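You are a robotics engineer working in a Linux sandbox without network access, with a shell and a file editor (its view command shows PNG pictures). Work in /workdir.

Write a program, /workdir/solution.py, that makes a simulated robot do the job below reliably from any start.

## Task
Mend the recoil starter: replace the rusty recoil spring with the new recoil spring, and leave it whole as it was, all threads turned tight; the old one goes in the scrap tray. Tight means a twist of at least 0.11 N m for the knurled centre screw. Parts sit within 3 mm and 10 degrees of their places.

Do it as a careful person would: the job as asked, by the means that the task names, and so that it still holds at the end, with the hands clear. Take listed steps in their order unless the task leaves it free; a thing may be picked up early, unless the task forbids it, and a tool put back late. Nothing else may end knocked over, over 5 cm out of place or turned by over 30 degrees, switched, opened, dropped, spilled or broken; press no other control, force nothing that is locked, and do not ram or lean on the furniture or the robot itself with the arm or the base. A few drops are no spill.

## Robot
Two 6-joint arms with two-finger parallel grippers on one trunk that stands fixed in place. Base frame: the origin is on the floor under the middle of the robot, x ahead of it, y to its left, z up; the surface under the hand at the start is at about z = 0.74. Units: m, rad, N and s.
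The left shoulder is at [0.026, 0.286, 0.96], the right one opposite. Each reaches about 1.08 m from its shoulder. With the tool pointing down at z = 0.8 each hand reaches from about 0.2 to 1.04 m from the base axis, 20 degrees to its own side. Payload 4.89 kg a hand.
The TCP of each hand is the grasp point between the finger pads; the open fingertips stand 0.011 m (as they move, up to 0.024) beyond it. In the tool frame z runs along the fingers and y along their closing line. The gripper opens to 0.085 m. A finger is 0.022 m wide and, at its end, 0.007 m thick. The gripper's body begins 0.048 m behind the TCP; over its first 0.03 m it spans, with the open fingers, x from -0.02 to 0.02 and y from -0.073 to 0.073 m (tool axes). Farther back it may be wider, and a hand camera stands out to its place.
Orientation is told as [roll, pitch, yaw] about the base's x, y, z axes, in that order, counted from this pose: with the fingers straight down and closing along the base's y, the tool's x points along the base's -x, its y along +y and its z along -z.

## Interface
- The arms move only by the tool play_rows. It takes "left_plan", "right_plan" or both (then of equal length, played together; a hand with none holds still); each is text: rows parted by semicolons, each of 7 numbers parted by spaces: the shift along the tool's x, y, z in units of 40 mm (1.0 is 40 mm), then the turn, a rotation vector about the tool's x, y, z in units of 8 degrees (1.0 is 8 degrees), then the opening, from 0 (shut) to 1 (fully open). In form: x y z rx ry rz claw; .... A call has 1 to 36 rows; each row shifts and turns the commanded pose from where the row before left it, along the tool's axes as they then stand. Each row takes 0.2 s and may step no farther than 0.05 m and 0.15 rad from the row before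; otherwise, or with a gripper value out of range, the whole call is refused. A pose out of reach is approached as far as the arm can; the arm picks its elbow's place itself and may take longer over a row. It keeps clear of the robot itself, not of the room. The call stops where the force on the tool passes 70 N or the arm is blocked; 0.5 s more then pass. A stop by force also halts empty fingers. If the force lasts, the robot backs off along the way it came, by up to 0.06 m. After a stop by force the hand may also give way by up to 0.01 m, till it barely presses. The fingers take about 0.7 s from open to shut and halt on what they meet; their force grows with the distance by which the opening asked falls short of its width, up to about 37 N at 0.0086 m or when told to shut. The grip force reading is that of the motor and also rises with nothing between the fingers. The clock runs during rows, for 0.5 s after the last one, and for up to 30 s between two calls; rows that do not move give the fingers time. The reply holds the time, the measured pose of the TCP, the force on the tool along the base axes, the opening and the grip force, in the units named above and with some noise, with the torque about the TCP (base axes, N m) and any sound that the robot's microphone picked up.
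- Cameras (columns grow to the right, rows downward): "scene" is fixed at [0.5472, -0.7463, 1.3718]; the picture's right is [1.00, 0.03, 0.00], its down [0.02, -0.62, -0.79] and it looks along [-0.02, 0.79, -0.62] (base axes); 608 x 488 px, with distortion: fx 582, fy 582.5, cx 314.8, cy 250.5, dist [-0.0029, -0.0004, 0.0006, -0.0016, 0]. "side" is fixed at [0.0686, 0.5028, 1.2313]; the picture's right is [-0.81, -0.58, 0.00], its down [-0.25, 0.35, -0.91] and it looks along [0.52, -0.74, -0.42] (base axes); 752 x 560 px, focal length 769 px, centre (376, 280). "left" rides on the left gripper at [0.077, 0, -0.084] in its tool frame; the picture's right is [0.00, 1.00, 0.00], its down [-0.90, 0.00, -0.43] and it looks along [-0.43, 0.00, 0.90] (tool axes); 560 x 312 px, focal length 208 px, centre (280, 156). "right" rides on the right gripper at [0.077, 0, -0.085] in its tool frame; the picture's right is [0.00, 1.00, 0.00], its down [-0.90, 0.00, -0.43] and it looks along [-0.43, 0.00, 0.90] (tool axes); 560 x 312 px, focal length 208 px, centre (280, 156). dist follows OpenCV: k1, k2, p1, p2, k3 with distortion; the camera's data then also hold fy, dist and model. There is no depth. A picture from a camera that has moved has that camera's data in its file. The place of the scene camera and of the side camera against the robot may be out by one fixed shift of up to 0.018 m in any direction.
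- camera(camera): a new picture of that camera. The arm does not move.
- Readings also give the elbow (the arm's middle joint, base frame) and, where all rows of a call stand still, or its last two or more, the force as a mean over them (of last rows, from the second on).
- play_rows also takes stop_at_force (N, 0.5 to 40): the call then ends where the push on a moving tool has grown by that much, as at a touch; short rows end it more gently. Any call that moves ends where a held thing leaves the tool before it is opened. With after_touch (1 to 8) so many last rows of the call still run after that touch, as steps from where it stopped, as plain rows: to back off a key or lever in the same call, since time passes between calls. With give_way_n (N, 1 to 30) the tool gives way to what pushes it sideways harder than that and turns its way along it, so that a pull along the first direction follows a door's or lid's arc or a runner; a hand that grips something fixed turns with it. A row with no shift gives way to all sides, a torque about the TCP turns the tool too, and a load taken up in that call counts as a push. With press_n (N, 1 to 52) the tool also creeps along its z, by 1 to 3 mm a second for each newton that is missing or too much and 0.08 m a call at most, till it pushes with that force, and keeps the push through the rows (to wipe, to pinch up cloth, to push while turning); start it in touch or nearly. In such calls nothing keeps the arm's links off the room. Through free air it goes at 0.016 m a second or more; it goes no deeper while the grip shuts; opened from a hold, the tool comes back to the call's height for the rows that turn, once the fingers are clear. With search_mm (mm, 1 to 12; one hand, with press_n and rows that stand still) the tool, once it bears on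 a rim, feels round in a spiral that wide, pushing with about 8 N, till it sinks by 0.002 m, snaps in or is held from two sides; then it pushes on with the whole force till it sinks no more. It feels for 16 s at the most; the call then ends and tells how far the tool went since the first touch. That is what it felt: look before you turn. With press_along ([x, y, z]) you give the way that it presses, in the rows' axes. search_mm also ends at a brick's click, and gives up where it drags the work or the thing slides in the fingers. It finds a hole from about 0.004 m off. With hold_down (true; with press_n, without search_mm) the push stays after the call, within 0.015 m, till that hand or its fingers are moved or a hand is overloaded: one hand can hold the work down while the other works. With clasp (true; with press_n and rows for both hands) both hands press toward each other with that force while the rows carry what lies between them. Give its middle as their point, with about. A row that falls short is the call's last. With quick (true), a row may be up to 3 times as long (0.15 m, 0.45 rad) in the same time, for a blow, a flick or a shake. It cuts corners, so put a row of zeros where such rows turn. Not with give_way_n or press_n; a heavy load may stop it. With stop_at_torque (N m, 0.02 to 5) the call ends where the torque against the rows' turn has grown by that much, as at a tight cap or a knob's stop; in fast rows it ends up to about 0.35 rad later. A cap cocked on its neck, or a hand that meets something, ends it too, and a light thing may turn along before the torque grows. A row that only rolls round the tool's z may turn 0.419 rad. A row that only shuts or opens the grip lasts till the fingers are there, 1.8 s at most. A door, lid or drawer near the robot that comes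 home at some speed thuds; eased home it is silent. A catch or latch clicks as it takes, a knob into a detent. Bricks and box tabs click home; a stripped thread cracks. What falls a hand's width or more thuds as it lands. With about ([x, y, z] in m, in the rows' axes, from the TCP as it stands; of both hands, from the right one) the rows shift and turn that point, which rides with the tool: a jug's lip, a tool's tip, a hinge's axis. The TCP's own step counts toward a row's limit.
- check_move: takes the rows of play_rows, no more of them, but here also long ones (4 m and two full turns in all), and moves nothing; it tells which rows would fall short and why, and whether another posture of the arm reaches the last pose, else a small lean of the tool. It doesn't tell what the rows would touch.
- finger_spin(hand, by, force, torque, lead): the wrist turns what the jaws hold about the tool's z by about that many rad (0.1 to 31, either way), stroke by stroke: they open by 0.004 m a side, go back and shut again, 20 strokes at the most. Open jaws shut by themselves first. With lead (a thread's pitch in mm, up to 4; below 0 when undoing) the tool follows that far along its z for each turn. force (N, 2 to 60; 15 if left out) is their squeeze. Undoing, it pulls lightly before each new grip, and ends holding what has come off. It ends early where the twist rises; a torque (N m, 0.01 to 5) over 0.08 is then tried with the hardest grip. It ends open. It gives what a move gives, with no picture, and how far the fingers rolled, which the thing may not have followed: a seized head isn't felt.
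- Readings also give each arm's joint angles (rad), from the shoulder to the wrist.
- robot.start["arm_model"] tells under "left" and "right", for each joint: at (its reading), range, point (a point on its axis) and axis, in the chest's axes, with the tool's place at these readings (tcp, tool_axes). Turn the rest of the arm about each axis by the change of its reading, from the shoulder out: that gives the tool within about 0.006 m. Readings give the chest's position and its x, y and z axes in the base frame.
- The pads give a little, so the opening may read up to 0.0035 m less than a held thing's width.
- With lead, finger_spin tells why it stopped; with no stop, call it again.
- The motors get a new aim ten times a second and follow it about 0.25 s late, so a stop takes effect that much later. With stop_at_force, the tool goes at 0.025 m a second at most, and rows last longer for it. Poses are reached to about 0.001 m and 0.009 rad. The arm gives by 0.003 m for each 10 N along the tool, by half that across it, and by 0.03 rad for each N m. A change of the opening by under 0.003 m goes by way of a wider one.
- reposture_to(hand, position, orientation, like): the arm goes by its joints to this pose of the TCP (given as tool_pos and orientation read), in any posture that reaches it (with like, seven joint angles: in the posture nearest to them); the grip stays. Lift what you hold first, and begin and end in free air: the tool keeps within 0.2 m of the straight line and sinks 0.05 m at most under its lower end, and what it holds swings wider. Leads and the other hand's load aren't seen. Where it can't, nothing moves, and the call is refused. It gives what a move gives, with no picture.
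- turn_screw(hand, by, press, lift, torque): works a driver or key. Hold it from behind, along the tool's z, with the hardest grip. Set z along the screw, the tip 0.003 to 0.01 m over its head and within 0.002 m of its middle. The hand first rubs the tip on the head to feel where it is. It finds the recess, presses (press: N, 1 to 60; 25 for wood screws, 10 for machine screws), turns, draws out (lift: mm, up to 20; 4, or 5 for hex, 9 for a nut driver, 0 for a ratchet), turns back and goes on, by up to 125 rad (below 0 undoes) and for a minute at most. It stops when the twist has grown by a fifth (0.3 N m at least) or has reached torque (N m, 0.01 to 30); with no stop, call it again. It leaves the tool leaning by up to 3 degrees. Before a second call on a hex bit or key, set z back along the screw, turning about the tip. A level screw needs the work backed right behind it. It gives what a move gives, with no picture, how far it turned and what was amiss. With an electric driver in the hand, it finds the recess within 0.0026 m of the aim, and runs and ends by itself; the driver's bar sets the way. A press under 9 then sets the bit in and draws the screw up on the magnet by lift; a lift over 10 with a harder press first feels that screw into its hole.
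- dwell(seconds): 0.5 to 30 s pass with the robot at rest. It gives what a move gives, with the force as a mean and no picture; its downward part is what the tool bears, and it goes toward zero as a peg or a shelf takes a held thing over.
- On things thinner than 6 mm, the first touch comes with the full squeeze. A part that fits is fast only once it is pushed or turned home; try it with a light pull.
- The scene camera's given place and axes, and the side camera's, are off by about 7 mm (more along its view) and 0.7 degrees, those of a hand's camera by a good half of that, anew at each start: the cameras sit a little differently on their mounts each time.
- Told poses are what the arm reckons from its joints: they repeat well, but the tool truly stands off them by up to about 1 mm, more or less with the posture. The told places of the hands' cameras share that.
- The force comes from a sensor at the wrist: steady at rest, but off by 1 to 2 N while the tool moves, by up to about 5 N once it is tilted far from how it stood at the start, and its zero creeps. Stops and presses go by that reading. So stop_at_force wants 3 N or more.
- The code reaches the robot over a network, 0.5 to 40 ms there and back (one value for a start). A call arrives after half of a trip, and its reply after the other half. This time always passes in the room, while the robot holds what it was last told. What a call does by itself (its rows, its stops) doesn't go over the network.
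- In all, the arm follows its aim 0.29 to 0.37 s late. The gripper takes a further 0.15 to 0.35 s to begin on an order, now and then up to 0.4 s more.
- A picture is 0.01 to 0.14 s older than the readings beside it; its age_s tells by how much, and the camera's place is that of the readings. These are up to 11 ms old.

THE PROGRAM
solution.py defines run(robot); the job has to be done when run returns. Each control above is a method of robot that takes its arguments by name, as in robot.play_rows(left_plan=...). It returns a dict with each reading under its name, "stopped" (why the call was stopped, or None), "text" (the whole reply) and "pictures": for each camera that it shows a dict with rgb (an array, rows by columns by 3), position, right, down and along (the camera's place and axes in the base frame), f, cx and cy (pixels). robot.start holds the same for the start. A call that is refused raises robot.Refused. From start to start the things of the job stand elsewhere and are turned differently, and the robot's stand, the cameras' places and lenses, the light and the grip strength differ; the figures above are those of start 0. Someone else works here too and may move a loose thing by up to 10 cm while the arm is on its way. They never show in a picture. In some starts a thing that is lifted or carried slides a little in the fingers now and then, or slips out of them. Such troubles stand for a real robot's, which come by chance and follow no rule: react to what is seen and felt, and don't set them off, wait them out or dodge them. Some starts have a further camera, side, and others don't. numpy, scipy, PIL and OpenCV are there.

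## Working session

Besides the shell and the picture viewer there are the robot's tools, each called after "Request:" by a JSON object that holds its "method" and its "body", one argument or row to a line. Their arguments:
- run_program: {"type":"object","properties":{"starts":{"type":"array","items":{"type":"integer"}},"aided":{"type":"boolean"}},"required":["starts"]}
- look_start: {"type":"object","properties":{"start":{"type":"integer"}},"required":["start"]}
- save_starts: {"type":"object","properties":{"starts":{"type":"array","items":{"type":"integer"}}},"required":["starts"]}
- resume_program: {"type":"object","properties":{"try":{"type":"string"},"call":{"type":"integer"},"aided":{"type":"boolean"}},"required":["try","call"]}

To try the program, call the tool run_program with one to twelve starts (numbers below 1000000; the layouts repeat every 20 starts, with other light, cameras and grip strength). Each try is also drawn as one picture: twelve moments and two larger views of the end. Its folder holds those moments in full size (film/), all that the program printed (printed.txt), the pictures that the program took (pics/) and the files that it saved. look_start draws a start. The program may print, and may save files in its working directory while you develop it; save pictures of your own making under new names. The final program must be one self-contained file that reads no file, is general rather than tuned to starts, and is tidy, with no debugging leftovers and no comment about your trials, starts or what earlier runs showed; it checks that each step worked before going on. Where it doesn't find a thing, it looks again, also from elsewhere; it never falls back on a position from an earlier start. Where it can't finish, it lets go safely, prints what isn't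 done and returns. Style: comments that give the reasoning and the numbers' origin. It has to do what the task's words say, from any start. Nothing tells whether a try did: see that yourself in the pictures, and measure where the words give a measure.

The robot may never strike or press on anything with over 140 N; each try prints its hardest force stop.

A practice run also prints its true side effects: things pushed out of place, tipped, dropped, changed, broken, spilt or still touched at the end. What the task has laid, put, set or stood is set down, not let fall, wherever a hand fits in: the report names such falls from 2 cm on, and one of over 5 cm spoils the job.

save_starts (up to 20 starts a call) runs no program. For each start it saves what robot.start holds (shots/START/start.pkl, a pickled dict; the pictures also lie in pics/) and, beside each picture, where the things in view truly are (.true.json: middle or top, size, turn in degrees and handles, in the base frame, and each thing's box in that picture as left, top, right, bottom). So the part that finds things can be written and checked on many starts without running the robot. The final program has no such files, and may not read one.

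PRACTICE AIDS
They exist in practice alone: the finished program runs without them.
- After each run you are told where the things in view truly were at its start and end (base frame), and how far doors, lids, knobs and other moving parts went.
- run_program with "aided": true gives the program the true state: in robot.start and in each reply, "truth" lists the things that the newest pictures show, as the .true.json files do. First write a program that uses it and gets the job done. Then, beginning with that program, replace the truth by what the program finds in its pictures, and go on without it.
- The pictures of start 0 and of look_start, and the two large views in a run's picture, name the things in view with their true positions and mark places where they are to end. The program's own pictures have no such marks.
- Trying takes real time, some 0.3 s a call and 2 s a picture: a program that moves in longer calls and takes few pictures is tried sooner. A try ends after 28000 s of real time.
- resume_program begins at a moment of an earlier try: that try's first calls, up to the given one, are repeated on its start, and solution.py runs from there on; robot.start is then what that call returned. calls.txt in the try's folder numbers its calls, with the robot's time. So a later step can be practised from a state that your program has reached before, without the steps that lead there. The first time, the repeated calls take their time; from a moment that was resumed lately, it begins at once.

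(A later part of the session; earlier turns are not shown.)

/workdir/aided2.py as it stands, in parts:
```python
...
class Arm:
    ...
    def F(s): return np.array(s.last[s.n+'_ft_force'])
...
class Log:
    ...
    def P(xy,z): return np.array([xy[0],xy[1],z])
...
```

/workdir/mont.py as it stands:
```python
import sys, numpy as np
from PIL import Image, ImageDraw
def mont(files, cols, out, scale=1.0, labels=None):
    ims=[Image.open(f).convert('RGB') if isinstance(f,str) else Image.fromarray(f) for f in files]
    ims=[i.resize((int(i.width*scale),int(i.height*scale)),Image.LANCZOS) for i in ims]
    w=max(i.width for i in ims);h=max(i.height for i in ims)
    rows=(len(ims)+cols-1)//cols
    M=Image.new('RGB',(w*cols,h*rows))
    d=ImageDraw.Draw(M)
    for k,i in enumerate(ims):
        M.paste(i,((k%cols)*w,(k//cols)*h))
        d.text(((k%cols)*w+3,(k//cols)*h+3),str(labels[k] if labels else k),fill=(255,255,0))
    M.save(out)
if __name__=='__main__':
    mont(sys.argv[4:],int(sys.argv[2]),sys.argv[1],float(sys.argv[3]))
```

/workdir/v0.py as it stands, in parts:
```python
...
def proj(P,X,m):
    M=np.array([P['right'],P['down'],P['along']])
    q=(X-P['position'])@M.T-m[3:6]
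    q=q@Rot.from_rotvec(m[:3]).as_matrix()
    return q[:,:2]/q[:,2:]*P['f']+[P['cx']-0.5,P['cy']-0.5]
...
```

View /workdir/m.png

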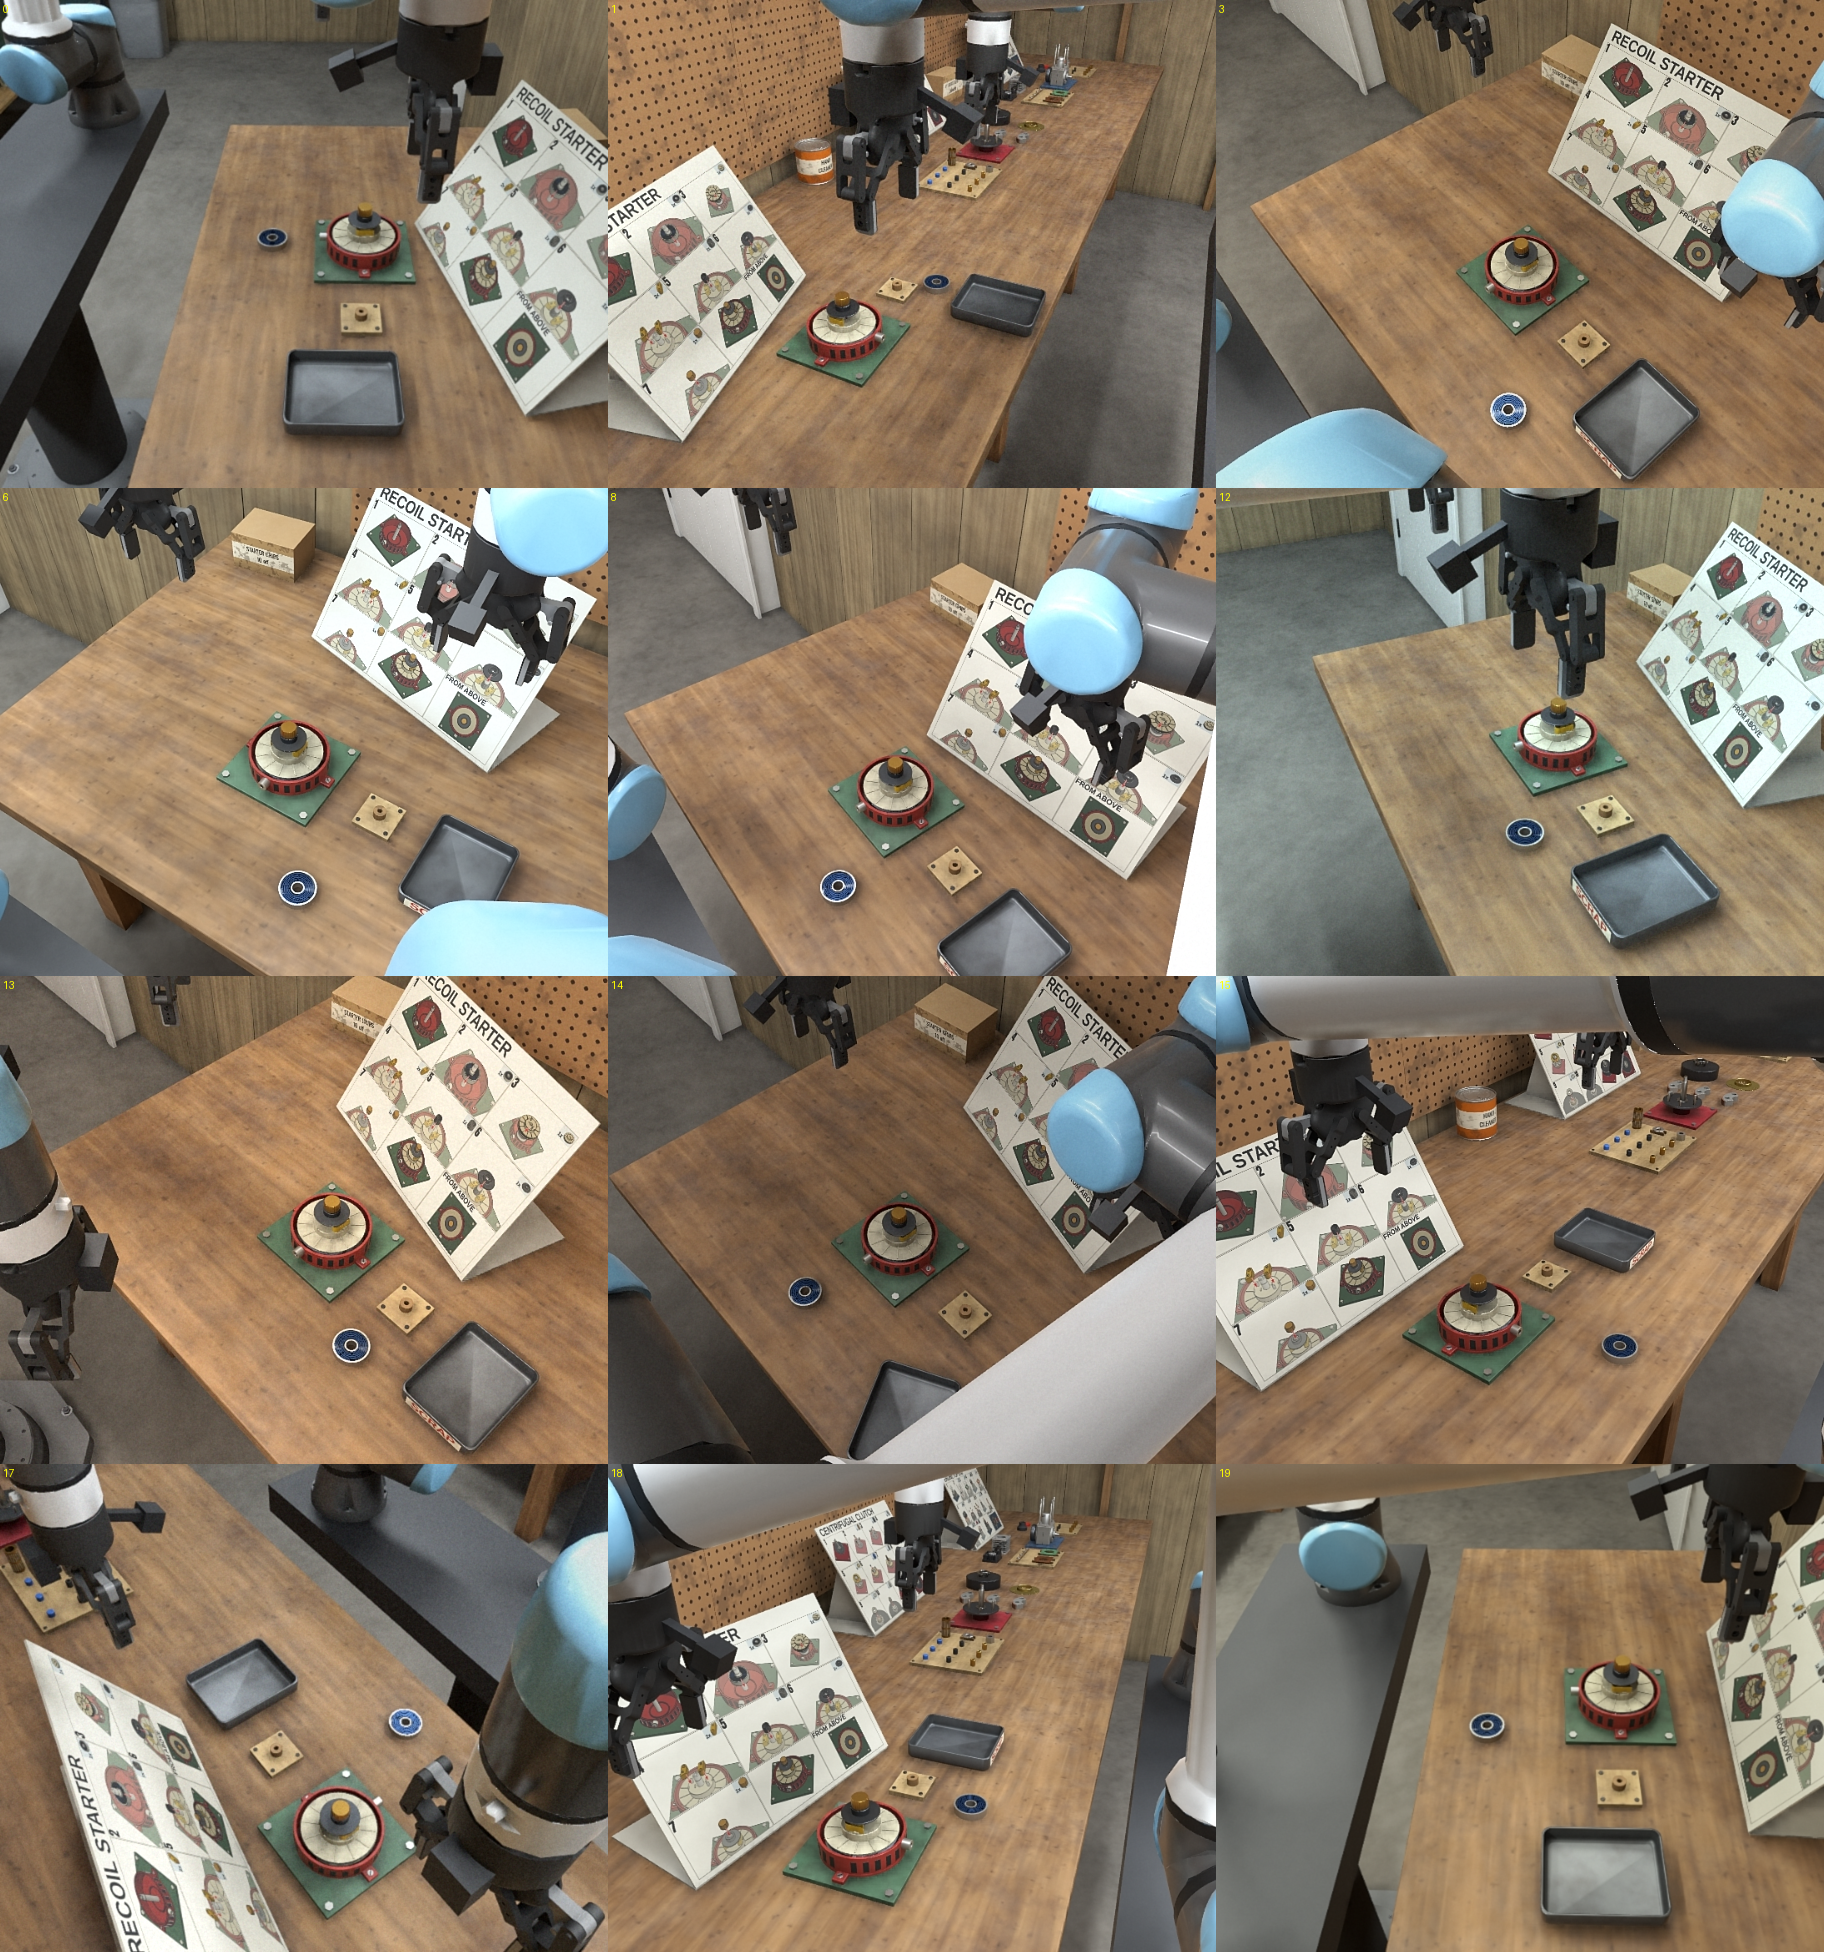

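```bash
cd /workdir && mkdir -p dev && cat > dev/vis.py <<'E'
import math
import cv2
import numpy as np
from scipy.optimize import least_squares
from scipy.spatial.transform import Rotation

BENCH_Z = 0.74
WOOD = np.array([170.0, 135.0, 103.0])

def turn(vector):
    return cv2.Rodrigues(np.array(vector, float))[0]

def point(xy, z):
    return np.array([xy[0], xy[1], z], float)

def tip_reach(width):
    sine = -0.094 + width / 0.1143
    return 0.011 + 0.05715 * (math.sqrt(1 - sine ** 2) - 0.759)

class View:
    def __init__(self, picture, tcp, axes, width, mount):
        rgb = cv2.GaussianBlur(picture["rgb"].astype(np.float32), (0, 0), 0.6) + 4
        red, yellow = (np.log(rgb[..., i] / rgb[..., i + 1]) for i in (0, 1))
        wood = (abs(red - 0.28) < 0.16) & (abs(yellow - 0.3) < 0.18)
        self.rgb = (rgb * WOOD / np.median(rgb[wood] if wood.any() else [WOOD], axis=0)).astype(np.float32)
        self.origin = np.array(picture["position"], float)
        self.frame = np.array([picture[k] for k in ("right", "down", "along")], float)
        self.focal = picture["f"]
        self.middle = np.array([picture["cx"], picture["cy"]]) - 0.5
        self.tcp, self.axes, self.width, self.mount = tcp, axes, width, mount
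        self.clear = self.unhidden()

    def pixels(self, points, mount=None):
        mount = self.mount if mount is None else mount
        q = ((points - self.origin) @ self.frame.T - mount[3:]) @ turn(mount[:3])
        return q[..., :2] / np.maximum(q[..., 2:], 1e-3) * self.focal + self.middle

    def unhidden(self):
        clear = np.zeros(self.rgb.shape[:2], np.uint8)
        clear[3:-25, 3:-3] = 1
        tip = tip_reach(self.width)
        for side in (-1, 1):
            corners = np.array([[0.013, -0.001, tip + 0.002], [0.013, 0.010, tip + 0.002], [0.015, 0.014, tip - 0.035],
                                [0.021, 0.045, tip - 0.04],[0.021, 0.075, -0.06], [0.02, -0.003, -0.06], [-0.013, -0.002, tip - 0.04], [-0.013, -0.001, tip]])
            corners[:, 1] = side * (corners[:, 1] + self.width / 2)
            outline = self.pixels(self.tcp + corners @ self.axes.T)
            cv2.fillPoly(clear, [np.round(outline).astype(np.int32)], 0)
        return clear

    def sample(self, image, uv):
        uv = uv.astype(np.float32)
        return cv2.remap(image, uv[..., 0], uv[..., 1], cv2.INTER_LINEAR)

    def edges(self, uv, normals, weights, reach):
        steps = np.arange(-reach - 1, reach + 1.01, 0.25)
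        lines = uv[:, None] + normals[:, None] * steps[:, None]
        profile = (self.sample(self.rgb, lines) * weights[:, None]).sum(-1)
        drop, steps = profile[:, :-6] - profile[:, 6:], steps[3:-3]
        best, top = drop.argmax(1), drop.max(1)
        share = np.clip(drop - 0.7 * top[:, None], 0, None) * (abs(steps - steps[best, None]) < 1.6)
        found = uv + normals * ((share * steps).sum(1) / np.maximum(share.sum(1), 1e-9))[:, None]
        seen = self.sample(self.clear, found[None])[0] > 0
        return found, seen, seen & (top > 8) & (best > 0) & (best < len(steps) - 1)

def circle(centre, radius, weights, view, depth=0.0, arc=math.pi, count=48, inward=False):
    away = math.atan2(centre[1] - view.origin[1], centre[0] - view.origin[0])
    angles = away + arc * np.linspace(-1, 1, count, endpoint=False) + arc / count
    out = np.c_[np.cos(angles), np.sin(angles), np.zeros(count)]
    points = centre + radius * out
    points[((view.origin - points) * out).sum(1) > 0, 2] -= depth
    return points, out, np.tile(np.array(weights, float), (count, 1))

def rectangle(centre, yaw, half_x, half_y, weights, extent=0.9):
    t, one = np.linspace(-extent, extent, 20), np.ones(20)
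    points = np.c_[half_x * np.r_[one, -one, t, t], half_y * np.r_[t, t, one, -one], np.zeros(80)]
    out = np.repeat([[1, 0, 0], [-1, 0, 0], [0, 1, 0], [0, -1, 0]], 20, 0)
    spin = turn([0, 0, yaw]).T
    return centre + points @ spin, out @ spin, np.tile(np.array(weights, float), (80, 1))

def join(*outlines):
    return [np.vstack(column) for column in zip(*outlines)]

def fit(views, outline, start, spread, reaches=(6, 4, 3, 2), free_mount=False, snap=0):
    """x = start ± spread"""
    start, spread = np.array(start, float), np.array(spread, float)
    n = len(start)
    x = start.copy()
    if free_mount:
        x = np.r_[start, views[0].mount]
        start, spread = np.r_[start, np.zeros(6)], np.r_[spread, [0.01] * 3, [0.005] * 3]
    def pixels(x, view, points):
        return view.pixels(points, x[n:] if free_mount else None)
    for k, reach in enumerate(reaches):
        marks = []
        for view in views:
            points, out, weights = outline(x[:n], view)
            uv = pixels(x, view, points)
            tangent = pixels(x, view, points + 1e-4 * np.cross([0, 0, 1], out)) - uv
            normals = np.c_[tangent[:, 1], -tangent[:, 0]] / np.linalg.norm(tangent, axis=1)[:, None]
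            normals *= np.sign(((pixels(x, view, points + 1e-4 * out) - uv) * normals).sum(1))[:, None]
            if snap and k == 0:
                shifts = np.mgrid[-snap:snap + 1:2, -snap:snap + 1:2].reshape(2, -1).T
                at = uv + shifts[:, None]
                drop = ((view.sample(view.rgb, at - 2 * normals) - view.sample(view.rgb, at + 2 * normals)) * weights).sum(-1)
                drop *= view.sample(view.clear, at)
                uv = uv + shifts[np.tanh(drop / 40).sum(1).argmax()]
            marks.append((normals, *view.edges(uv, normals, weights, reach)))
        def misses(x):
            return np.concatenate([((pixels(x, view, outline(x[:n], view)[0]) - found) * normals).sum(1)[good]
                                   for view, (normals, found, _, good) in zip(views, marks)])
        scale = max(0.4, reach / 4)
        def cost(x):
            r = misses(x) / scale
            return np.r_[np.sign(r) * np.sqrt(np.log1p(r * r)), (x - start) / spread]
        x = least_squares(cost, x, x_scale=spread, max_nfev=12).x
    seen = sum(m[2].sum() for m in marks)
    total = sum(len(m[2]) for m in marks)
    return x, (abs(misses(x)) < 1).sum() / max(seen, 0.4 * total)

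def starter_outline(x, view):
    at = lambda z: point(x, z)
    return join(rectangle(at(0.748), x[2], 0.082, 0.082, (-1, 1, 0)),
                circle(at(0.7825), 0.062, (1, -1, 0), view, arc=1.9),
                circle(at(0.781), 0.052, (0, 1, 0), view),
                circle(at(0.811), 0.027, (-2, 0, 1), view, count=32))
E
cat > dev/t1.py <<'E'
import sys,pickle,time;sys.path.insert(0,'dev');sys.path.insert(0,'.')
from vis import *
from mont import mont
np.set_printoptions(precision=2,suppress=True,linewidth=200)
runs=['013_start%d'%i for i in (1,2,3,4)]+['017_start%d'%i for i in (5,6,7,8,9,10,11,13)]
def load(r,n): return pickle.load(open(f'runs/{r}/{n}.pkl','rb'))
def tru(d,n):
    for t in d['truth']:
        if t['name']==n: return t
def V(r,n,m):
    d=load(r,n);return View(d['pic'],d['p'],d['R'],d['w'],m)
if __name__=='__main__':
    M={}
    for r in runs:
        m=np.zeros(6);t=tru(load(r,'cal0'),'rope reel');c=np.array(t['centre'][:2]);a=math.radians(t['yaw']+90)
        t0=time.time()
        vs=[V(r,'cal%d'%i,m) for i in range(6 if r[2]=='7' else 5)]
        x,q=fit(vs,starter_outline,[c[0]+0.006,c[1]-0.006,a+0.03],[0.02,0.02,0.1],(4,4,3,2,2),True,24)
        print(r,'c',(x[:2]-c)*1e3,'yaw',np.degrees(x[2]-a).round(2),'rot',np.degrees(x[3:6]),'t',x[6:]*1e3,'q %.2f'%q,'%.1fs'%(time.time()-t0))
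        M[r]=x
    pickle.dump(M,open('dev/mounts.pkl','wb'))
    ims=[]
    for r,n in [(runs[5],'screw2_lost'),(runs[6],'cal2'),(runs[7],'cam_in_low'),(runs[8],'reel_in_low'),(runs[9],'cam_pre'),(runs[10],'old_pre')]:
        v=V(r,n,M[r][3:]);im=v.rgb.clip(0,255).astype(np.uint8);im[v.clear==0,0]=160;ims.append(im)
    mont(ims,3,'m.png',1.1)
E
python3 dev/t1.py
```

```text
013_start1 c [-0.7 -0.9] yaw 0.65 rot [-0.01 -0.06 -0.02] t [-1.05 -0.31 -3.74] q 0.90 0.5s
013_start2 c [-0.16 -0.51] yaw 0.52 rot [-0.35  0.02 -0.65] t [-1.27  3.29  9.07] q 0.94 0.7s
013_start3 c [ 0.23 -0.91] yaw 0.1 rot [-0.3   0.08 -0.24] t [-1.2  -4.25  6.83] q 0.94 0.8s
013_start4 c [-0.79  0.59] yaw 0.07 rot [-0.41 -0.3  -0.25] t [ 5.07 -0.58  2.95] q 0.93 0.5s
017_start5 c [-0.67 -0.32] yaw 0.01 rot [ 0.09  0.16 -0.34] t [-1.38  4.47 -2.82] q 0.83 0.7s
017_start6 c [-0.1   0.88] yaw -0.21 rot [ 0.09 -0.14  0.44] t [-2.73  0.27 -3.67] q 0.81 0.8s
017_start7 c [1.7 0.3] yaw -0.03 rot [ 0.02 -0.21 -0.04] t [-0.68 -1.46  1.19] q 0.84 0.6s
017_start8 c [ 0.36 -1.82] yaw -0.15 rot [-0.07 -0.07 -0.36] t [-0.39 -1.57 -8.76] q 0.83 0.7s
017_start9 c [0.69 0.68] yaw 0.05 rot [ 0.12 -0.06  0.  ] t [-1.63 -1.07 -1.1 ] q 0.87 0.7s
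017_start10 c [ 0.01 -1.02] yaw -0.01 rot [-0.5   0.09 -0.26] t [3.38 2.71 1.24] q 0.89 0.7s
017_start11 c [ 0.09 -1.17] yaw -0.0 rot [-0.26  0.1   0.22] t [-3.64 -2.4  -5.08] q 0.90 1.0s
017_start13 c [-0.57  0.27] yaw -0.07 rot [0.02 0.07 0.24] t [-3.73 -3.32 -7.7 ] q 0.88 1.0s
```

View /workdir/m.png

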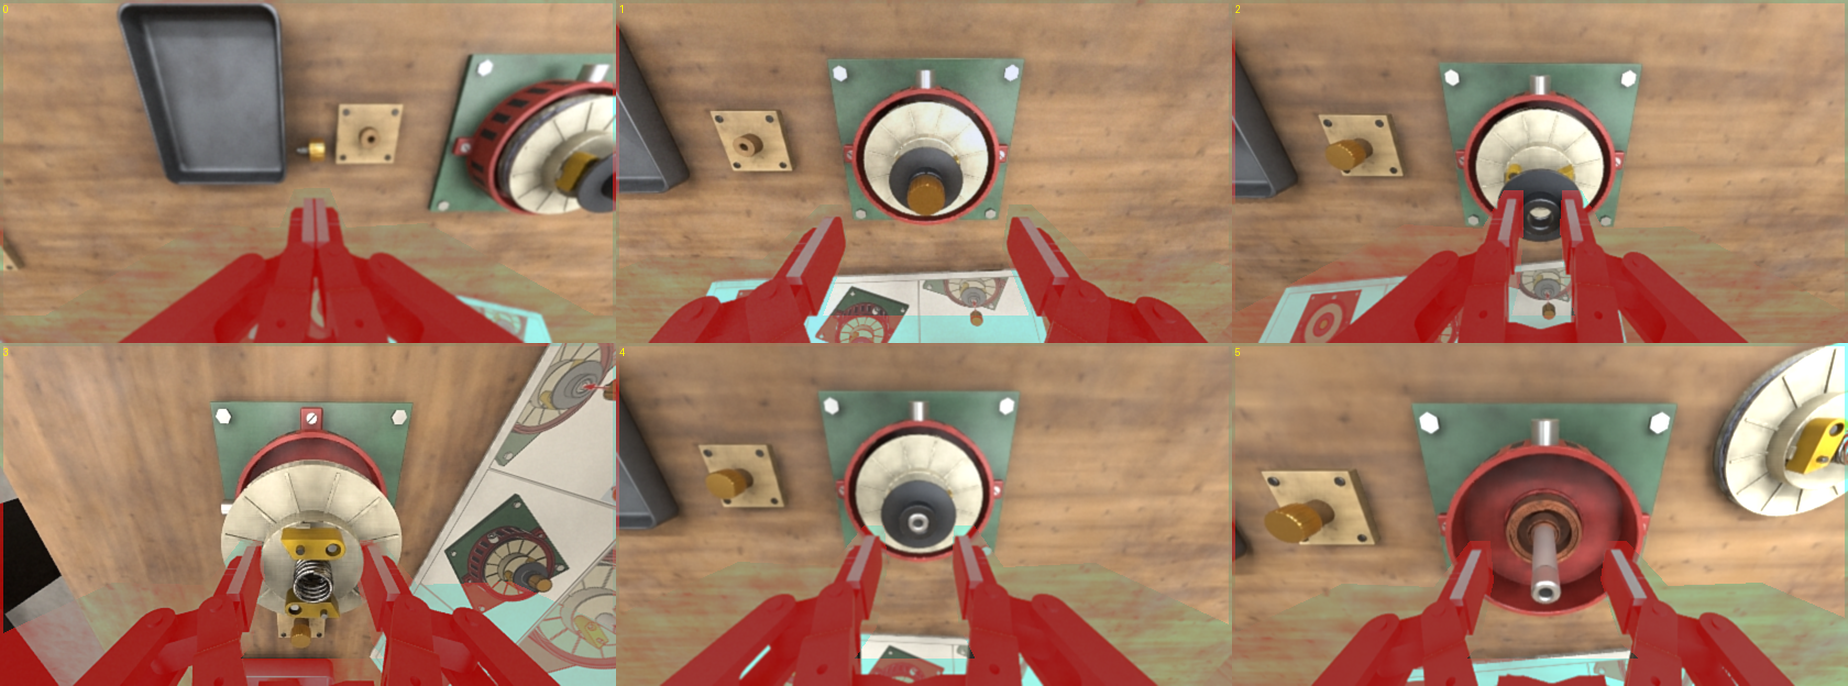

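```bash
cd /workdir && for s in 7 8 10 11; do echo == $s; grep -E "in hand|early|since" runs/017_start$s/log.txt | awk '{k=$2$3; if(k!=p || $1=="early") print; p=k}' | cut -c1-130; done
```

```text
== 7
    212.0 knurled centre screw in hand [ 0.4  0.2 25.5] tilt 0 w 0.0232 g 44.3
    236.4 cam plate in hand [ 0.4  0.7 23. ] tilt 0 w 0.026 g 43.5
    260.4 rope reel in hand [-0.3  0.  20.8] tilt 0 w 0.056 g 42.8
    284.8 rusty recoil spring in hand [-0.5 -0.4 19.3] tilt 0 w 0.052 g 43.3
    309.4 new recoil spring in hand [ 0.2  0.2 18.8] tilt 0 w 0.0508 g 43.5
    336.8 rope reel in hand [-0.8 -0.  21.2] tilt 0 w 0.056 g 43.3
    362.2 cam plate in hand [ 0.9 -0.3 23.6] tilt 0 w 0.026 g 44.0
    384.8 knurled centre screw in hand [ 0.3  0.2 24.1] tilt 0 w 0.0232 g 44.2
== 8
    226.9 knurled centre screw in hand [ 0.2  0.4 27.2] tilt 1 w 0.0231 g 38.0
    251.2 cam plate in hand [ 0.6 -0.7 23.2] tilt 0 w 0.0258 g 38.0
    274.7 rope reel in hand [ 0.4 -0.9 21.1] tilt 1 w 0.0561 g 37.1
    298.2 rusty recoil spring in hand [ 0.4  0.4 18.8] tilt 0 w 0.052 g 37.4
    322.0 new recoil spring in hand [-0.1  0.4 18. ] tilt 0 w 0.05 g 37.5
    348.9 rope reel in hand [-0.1 -0.4 21.5] tilt 0 w 0.0561 g 37.4
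    373.8 cam plate in hand [ 0.4 -0.6 23.3] tilt 0 w 0.0258 g 37.8
    395.8 knurled centre screw in hand [ 0.1 -0.2 24.2] tilt 1 w 0.0231 g 37.9
== 10
    219.1 knurled centre screw in hand [-0.1 -0.2 26.8] tilt 0 w 0.0232 g 35.8
early knurled centre screw [0.65  0.005 0.773] 1
  !! 238.4 play_rows ['the left tool went since the first touch: [-0.0017, 0.0008, 0.0001]', 'stopped in row 4 (left hand): it san
  search ['time_s: 238.4', 'the left tool went since the first touch: [-0.0017, 0.0008, 0.0001]', 'stopped in row 4 (left hand): i
    250.7 cam plate in hand [ 0.   0.6 23.9] tilt 0 w 0.026 g 36.2
    275.3 rope reel in hand [ 0.3  0.1 21. ] tilt 0 w 0.056 g 35.9
    300.6 rusty recoil spring in hand [-0.2  0.1 18.3] tilt 0 w 0.0519 g 35.2
    326.1 new recoil spring in hand [ 0.  -0.3 19.4] tilt 0 w 0.0517 g 35.6
    353.9 rope reel in hand [ 0.3 -0.2 21.8] tilt 0 w 0.056 g 35.7
    380.0 cam plate in hand [ 0.5  0.2 23. ] tilt 0 w 0.026 g 35.4
    403.3 knurled centre screw in hand [-0.1  0.6 24.8] tilt 0 w 0.0232 g 35.8
== 11
    209.8 knurled centre screw in hand [-0.2  0.1 27.9] tilt 0 w 0.0231 g 34.3
    233.8 cam plate in hand [-0.5 -0.1 23.1] tilt 0 w 0.0261 g 35.0
    257.0 rope reel in hand [ 0.  -0.3 21.3] tilt 0 w 0.0561 g 34.5
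    280.5 rusty recoil spring in hand [-0.6  0.  19.1] tilt 0 w 0.0519 g 34.9
    304.4 new recoil spring in hand [-0.2  0.3 19.2] tilt 0 w 0.0516 g 35.2
    331.2 rope reel in hand [-0.5 -0.6 21.1] tilt 0 w 0.0561 g 34.6
    356.5 cam plate in hand [ 0.8 -0.4 23.2] tilt 0 w 0.0261 g 34.4
early cam plate [0.511 0.12  0.826] 0
  !! 373.6 play_rows ['the left tool went since the first touch: [-0.0013, -0.0002, 0.0001]', 'stopped in row 4 (left hand): it sa
  search ['time_s: 373.6', 'the left tool went since the first touch: [-0.0013, -0.0002, 0.0001]', 'stopped in row 4 (left hand): 
    385.5 knurled centre screw in hand [ 0.4  0.4 24.5] tilt 1 w 0.0231 g 34.8
```

```bash
cd /workdir && cat > dev/t2.py <<'E'
from t1 import *
M=pickle.load(open('dev/mounts.pkl','rb'))
def base(x,view):
    at = lambda z: point(x, z)
    return join(rectangle(at(0.748), x[2], 0.082, 0.082, (-1, 1, 0)),circle(at(0.7825), 0.062, (1, -1, 0), view, arc=1.9))
for r in runs[4:]:
    t=tru(load(r,'cal0'),'rope reel');c=np.array(t['centre'][:2]);x=M[r];s=''
    for n in ['survey','cal0','cal1','cal2','cal3','cal4','cal5','cam_grip','reel_grip','old_pre','old_grip','end']:
        v=V(r,n,x[3:]);y,q=fit([v],base,x[:3],[.01,.01,.02],(4,3,2,2))
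        s+=' %s(%4.1f %4.1f)'%(n[:5],*((y[:2]-c)*1e3))
    print(r[4:],s)
E
python3 dev/t2.py
```

```text
start5  surve(-0.3 -0.3) cal0(-0.3 -0.5) cal1(-0.0  0.5) cal2(-0.6 -0.1) cal3(-0.3 -0.4) cal4(-1.2  0.5) cal5(-0.4 -1.7) cam_g(-0.4  0.0) reel_(-1.3  0.4) old_p(-0.5  0.1) old_g(-0.4 -0.4) end(-0.6 -0.1)
start6  surve( 0.0  0.9) cal0(-0.1  0.8) cal1(-1.1  1.0) cal2(-0.5  0.9) cal3( 0.0  0.8) cal4(-0.4  0.5) cal5(-0.2 -0.7) cam_g(-0.2  1.0) reel_(-0.6  0.2) old_p(-0.2  1.0) old_g(-0.3  0.8) end(-0.2  0.9)
start7  surve( 1.6 -0.3) cal0( 1.6  0.3) cal1( 1.2  1.0) cal2( 1.2  0.3) cal3( 1.8  0.2) cal4( 0.7  0.0) cal5( 1.6 -1.1) cam_g( 1.4  0.5) reel_( 0.8 -0.2) old_p( 1.3  0.4) old_g( 1.5  0.6) end( 1.4  0.4)
start8  surve( 0.1 -2.7) cal0( 0.5 -1.7) cal1( 0.4 -0.8) cal2( 0.6 -1.3) cal3( 1.1 -1.7) cal4(-0.1 -1.4) cal5( 0.7 -3.4) cam_g( 0.7 -1.1) reel_( 0.3 -1.6) old_p( 0.7 -1.4) old_g( 0.7 -1.6) end( 0.3 -1.1)
start9  surve( 3.5 -0.2) cal0( 2.0  0.2) cal1( 1.1  1.0) cal2( 0.8  0.8) cal3( 1.2  0.8) cal4( 0.5  1.1) cal5( 0.5 -1.3) cam_g( 0.7  0.9) reel_( 1.0  1.3) old_p( 0.3  1.5) old_g( 0.0  0.8) end( 0.9  0.6)
start10  surve( 0.9 -0.9) cal0( 0.5 -1.1) cal1( 0.1 -0.9) cal2(-0.3 -0.9) cal3( 0.6 -1.0) cal4(-0.1 -1.1) cal5(-0.3 -2.4) cam_g( 0.0 -1.1) reel_(-0.4 -0.7) old_p(-0.1 -1.3) old_g(-0.2 -1.3) end(-0.1 -0.9)
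start11  surve(-0.6 -1.2) cal0(-0.1 -1.2) cal1( 0.0 -1.2) cal2(-0.0 -1.1) cal3( 0.4 -1.1) cal4(-0.0 -1.2) cal5(-0.0 -1.9) cam_g( 0.3 -0.9) reel_( 0.0 -1.1) old_p( 0.1 -1.0) old_g( 0.4 -1.3) end( 0.3 -1.0)
start13  surve(-1.1 -0.5) cal0(-0.5  0.1) cal1(-0.5 -0.0) cal2(-0.8  0.1) cal3(-0.4  0.5) cal4(-0.7  0.2) cal5(-0.3 -0.1) cam_g(-0.5  0.4) reel_(-0.9 -0.2) old_p(-0.6  0.4) old_g(-0.5  0.1) end(-0.6  0.3)
```

```bash
cd /workdir && cat > dev/t3.py <<'E'
from t1 import *
M=pickle.load(open('dev/mounts.pkl','rb'))
def spring(x,view):
    return join(circle(x[:3],0.0232+x[3],(-1,0,0.3),view),circle(x[:3],0.0100+x[4],(1,0,-0.3),view,count=24))
def reel(x,view): return circle(x[:3],0.052+x[3],(0,.5,.5),view)
for r in runs[4:]:
    x=M[r];s=''
    for n,name,f,dz in [('new_pre','new recoil spring',spring,0.0065),('new_grip','new recoil spring',spring,0.0065),('new_in_low','new recoil spring',spring,0.0065),('reel2_pre','rope reel',reel,-0.004),('reel_in_low','rope reel',reel,-0.004)]:
        d=load(r,n);c=np.array(tru(d,name)['centre'])+[0,0,dz]
        v=V(r,n,x[3:]);y,q=fit([v],f,[*c,0,0],[.01,.01,.0002,.002,.002],(4,3,2,2),snap=6)
        s+=' %s vis-true(%4.1f %4.1f) r(%4.1f %4.1f)'%(n[:8],*((y[:2]-c[:2])*1e3),*(y[3:]*1e3))
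        if 'low' in n: s+=' hand(%4.1f %4.1f)'%tuple((v.axes.T@(y[:3]-v.tcp))[:2]*1e3)
    print(r[4:],(x[:2]*1e3%10).round(1),s)
    print('     ',[ (d['R'].T@(d['pic']['position']-d['p'])*1e3).round(1) for d in [load(r,n) for n in ('cal1','cal2','cal4','new_pre')]])
E
python3 dev/t3.py
```

```text
start5 [9.3 9.7]  new_pre vis-true(-0.7  0.1) r( 0.3 -0.7) new_grip vis-true(-0.3 -0.1) r( 0.4 -0.7) new_in_l vis-true( 0.1  0.4) r( 0.4 -0.7) hand( 0.4 -0.0) reel2_pr vis-true(-0.7  0.7) r(-0.0  0.0) reel_in_ vis-true(-1.1  0.5) r( 0.2  0.0) hand( 0.2 -1.5)
      [array([ 76.5,   0.9, -84.6]), array([ 77.8,   0.3, -84.5]), array([ 77.4,  -1. , -84.4]), array([ 77.9,   0.8, -84.5])]
start6 [9.9 0.9]  new_pre vis-true(-0.6  0.8) r(-0.0 -0.2) new_grip vis-true(-0.6  0.9) r( 0.0 -0.4) new_in_l vis-true( 0.4  0.2) r( 0.3 -0.3) hand( 0.2  0.9) reel2_pr vis-true(-0.2  0.4) r( 0.2  0.0) reel_in_ vis-true(-0.3  0.2) r( 0.3  0.0) hand( 0.1 -0.4)
      [array([ 76.1,   0.6, -84.8]), array([ 77.3,   0.9, -84.6]), array([ 77.5,  -0.5, -84.3]), array([ 77.4,   0.9, -84.4])]
start7 [1.7 0.3]  new_pre vis-true( 1.7  0.8) r( 0.3 -0.6) new_grip vis-true( 1.6  0.2) r( 0.3 -0.7) new_in_l vis-true( 1.7  0.2) r( 0.4 -0.6) hand(-1.5  0.5) reel2_pr vis-true( 1.0  0.1) r(-0.1  0.0) reel_in_ vis-true( 0.8 -0.2) r(-0.0  0.0) hand(-0.9  0.7)
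      [array([ 76.8,  -1. , -84.4]), array([ 76. ,   0.2, -84. ]), array([ 76.7,   1.1, -84.4]), array([ 75.5,   0. , -84.4])]
start8 [0.4 8.2]  new_pre vis-true( 0.6 -1.2) r( 0.2 -0.6) new_grip vis-true( 0.1 -1.6) r( 0.2 -0.7) new_in_l vis-true( 0.6 -1.4) r( 0.4 -0.6) hand(-0.9 -1.1) reel2_pr vis-true( 0.5 -0.8) r(-0.1  0.0) reel_in_ vis-true(-0.2 -1.3) r( 0.1  0.0) hand(-1.5 -0.4)
      [array([ 77.8,   0.5, -84.2]), array([ 77.1,  -1. , -84.4]), array([ 75.8,  -0.2, -84.4]), array([ 77.1,  -1. , -84.2])]
start9 [0.7 0.7]  new_pre vis-true(-0.5  1.2) r( 0.4 -0.7) new_grip vis-true(-1.0  1.4) r( 0.4 -0.7) new_in_l vis-true(-0.3  1.0) r( 0.6 -0.6) hand(-0.0  1.2) reel2_pr vis-true( 1.2  1.7) r(-0.1  0.0) reel_in_ vis-true( 0.9  1.5) r( 0.1  0.0) hand( 1.3  0.6)
      [array([ 75.9,  -0.4, -84.5]), array([ 76.3,   1.2, -84.3]), array([ 78. ,   0.2, -84.4]), array([ 76.6,   1.2, -84. ])]
start10 [0. 9.]  new_pre vis-true(-0.2 -1.2) r( 0.2 -0.5) new_grip vis-true(-0.0 -0.8) r( 0.2 -0.5) new_in_l vis-true(-0.5 -1.8) r( 0.2 -0.6) hand( 0.3 -0.9) reel2_pr vis-true(-0.4 -1.0) r( 0.2  0.0) reel_in_ vis-true( 0.8 -1.0) r( 0.2  0.0) hand(-1.1  0.5)
      [array([ 77.6,  -0.7, -84.5]), array([ 76.4,  -0.9, -84.4]), array([ 76. ,   0.5, -84.6]), array([ 76.4,  -1.2, -84.1])]
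start11 [0.1 8.8]  new_pre vis-true( 0.4 -1.2) r( 0.2 -0.5) new_grip vis-true( 0.4 -1.0) r( 0.2 -0.5) new_in_l vis-true( 0.9 -1.0) r( 0.3 -0.6) hand(-0.9 -0.9) reel2_pr vis-true(-0.2 -1.3) r( 0.2  0.0) reel_in_ vis-true(-0.2 -1.3) r( 0.2  0.0) hand(-1.5 -0.2)
      [array([ 77.7,  -0.3, -84.2]), array([ 76.7,  -0.9, -84.7]), array([ 76. ,   0.3, -84.5]), array([ 76.6,  -0.5, -84.4])]
start13 [0.4 3.3]  new_pre vis-true(-0.6  0.6) r( 0.0 -0.3) new_grip vis-true(-0.7  0.7) r( 0.1 -0.5) new_in_l vis-true(-0.3  1.2) r( 0.3 -0.4) hand(-0.1  0.8) reel2_pr vis-true(-0.5  0.8) r( 0.2  0.0) reel_in_ vis-true(-0.6  0.4) r( 0.5  0.0) hand( 0.7 -0.2)
      [array([ 75.8,  -0. , -84.1]), array([ 76.8,   1.2, -84.3]), array([ 78.1,   0.2, -84.3]), array([ 76.6,   1.4, -84.3])]
```

```bash
cd /workdir && cat > dev/t4.py <<'E'
from t1 import *
for s in (5,6,7,8,9,10,11,13):
    S=pickle.load(open(f'shots/{s}/start.pkl','rb'));o=''
    for h in ('left','right'):
        R=Rotation.from_euler('xyz',S[h+'_orientation']).as_matrix()@np.diag([-1,1,-1.]);P=S['pictures'][h]
        o+=' %s %s'%(h,(R.T@(np.array(P['position'])-S[h+'_tool_pos'])*1e3).round(2))
    print(s,o,(np.array([P['right'],P['down'],P['along']])@R).round(4).tolist() if s<7 else '')
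r='017_start7'
for n in 'survey cal0 cal1 cal2 cal3 cal4 cal5 screw_grip screw_stand_low cam_pre cam_grip cam_table_low reel_pre reel_table_low old_tray_low new_pre end'.split():
    o=''
    for r in ('017_start7','017_start8','017_start9'):
        d=load(r,n);P=d['pic'];F=np.array([P['right'],P['down'],P['along']])
        N=np.array([[0,1,0],[-0.9021,0,-0.4315],[-0.4315,0,0.9021]])
        Rc=F.T@N
        o+='  %s %s'%(((np.array(P['position'])-Rc@[0.0769,0,-0.0844]-d['p'])*1e3).round(1),np.degrees(Rotation.from_matrix(Rc@d['R'].T).as_rotvec()).round(2))
    print('%16s'%n,o)
H=pickle.load(open('runs/017_start7/hist.pkl','rb'))
print(H[5][1]['text']);print({k:v for k,v in H[5][1].items() if k not in('text','truth')})
print([h for h in H if h[0]=='camera'][1][1]['text'])
E
python3 dev/t4.py
```

```text
5  left [ 78.    0.4 -84.2] right [ 76.68   0.33 -84.22] [[-0.0016, 1.0, 0.0006], [-0.9031, -0.0012, -0.4296], [-0.4296, -0.0012, 0.9031]]
6  left [ 77.3   0.8 -84.6] right [ 76.6   -0.25 -84.6 ] [[0.0008, 1.0, -0.0015], [-0.9025, 0.0001, -0.4308], [-0.4308, 0.0017, 0.9025]]
7  left [ 76.   -0.1 -84.3] right [ 76.9  -0.1 -84.4] 
8  left [ 77.3  -0.9 -84.3] right [ 77.22   0.26 -84.48] 
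9  left [ 76.2   1.1 -84.3] right [ 76.6   0.  -84.4] 
10  left [ 76.37  -0.83 -84.45] right [ 76.7   -0.22 -84.3 ] 
11  left [ 76.6  -0.8 -84.7] right [ 77.    0.2 -84.5] 
13  left [ 77.7   0.8 -84.1] right [ 76.9   0.  -84.3] 
          survey   [ 1.4  0.5 -0.2] [0.11 0.16 0.03]  [-0.4 -1.1 -0.1] [-0.03  0.1   0.06]  [0.5 1.1 0.3] [ 0.05 -0.08 -0.1 ]
            cal0   [ 1.2  0.2 -0.1] [0.06 0.11 0.06]  [-0.2 -1.2 -0.3] [0.01 0.05 0.03]  [0.3 1.  0.1] [ 0.04 -0.13 -0.01]
            cal1   [0.9 0.2 0.1] [0.06 0.03 0.  ]  [-0.4 -1.  -0.3] [-0.09 -0.03 -0.05]  [0.8 0.9 0. ] [-0.05 -0.23 -0.07]
            cal2   [ 0.8  0.3 -0.4] [ 0.1   0.06 -0.03]  [-0.3 -0.8 -0.1] [0.01 0.08 0.07]  [ 0.7  1.  -0. ] [-0.03 -0.1  -0.05]
            cal3   [ 1.1  0.3 -0.3] [0.13 0.15 0.08]  [-0.1 -1.  -0.2] [0.02 0.03 0.03]  [0.7 1.  0.1] [ 0.06 -0.07 -0.07]
            cal4   [ 1.   0.1 -0.2] [0.17 0.08 0.02]  [-0.2 -1.1  0. ] [0.04 0.02 0.02]  [ 0.4  1.2 -0.1] [ 0.06 -0.2  -0.06]
            cal5   [ 0.8  0.3 -0. ] [ 0.13  0.09 -0.  ]  [-0.5 -1.1 -0.1] [0.01 0.1  0.07]  [0.6 1.3 0.1] [-0.04 -0.07 -0.12]
      screw_grip   [1.  0.4 0.2] [ 0.12 -0.06  0.02]  [-0.3 -1.2 -0.2] [-0.09 -0.1   0.06]  [ 0.4  1.1 -0.1] [ 0.06 -0.18 -0.04]
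 screw_stand_low   [ 0.9  0.3 -0.4] [0.13 0.08 0.01]  [-0.3 -0.7 -0.3] [-0.03  0.1   0.04]  [0.4 1.2 0.3] [-0.04 -0.08 -0.01]
         cam_pre   [ 1.   0.3 -0.2] [0.09 0.11 0.07]  [-0.3 -0.9 -0.4] [ 0.    0.09 -0.04]  [0.3 0.8 0.2] [-0.01 -0.08 -0.01]
        cam_grip   [1.  0.7 0. ] [0.2  0.11 0.08]  [-0.3 -1.2 -0.2] [-0.02  0.07 -0.03]  [0.5 1.1 0.1] [ 0.02 -0.09  0.  ]
   cam_table_low   [0.9 0.2 0.2] [0.1  0.15 0.08]  [-0.1 -1.  -0.1] [ 0.01  0.12 -0.03]  [ 0.5  1.  -0.2] [ 0.03 -0.08 -0.01]
        reel_pre   [ 1.1  0.5 -0.6] [ 0.16  0.01 -0.01]  [-0.1 -0.9 -0.2] [ 0.07 -0.07  0.02]  [ 0.5  1.3 -0.1] [ 0.12 -0.17 -0.02]
  reel_table_low   [ 1.1  0.5 -0.3] [ 0.13  0.04 -0.01]  [-0.4 -1.2 -0.2] [ 0.04 -0.02  0.07]  [ 0.5  1.2 -0.5] [ 0.11 -0.17  0.  ]
    old_tray_low   [ 0.9  0.3 -0.4] [ 0.07  0.15 -0.  ]  [-0.5 -1.1 -0.5] [-0.05  0.1   0.06]  [0.4 1.  0. ] [ 0.02 -0.15 -0.05]
         new_pre   [ 1.2  0.2 -0.1] [ 0.12  0.11 -0.01]  [-0.3 -1.1 -0.3] [-0.04  0.06  0.01]  [ 0.5  1.1 -0.2] [ 0.   -0.13 -0.06]
             end   [ 1.   0.2 -0.3] [0.13 0.12 0.05]  [-0.5 -0.8 -0.3] [0.09 0.1  0.04]  [ 0.8  0.9 -0.1] [-0.02 -0.04 -0.07]
taken
{'stopped': None, 'taken': ''}
taken
```

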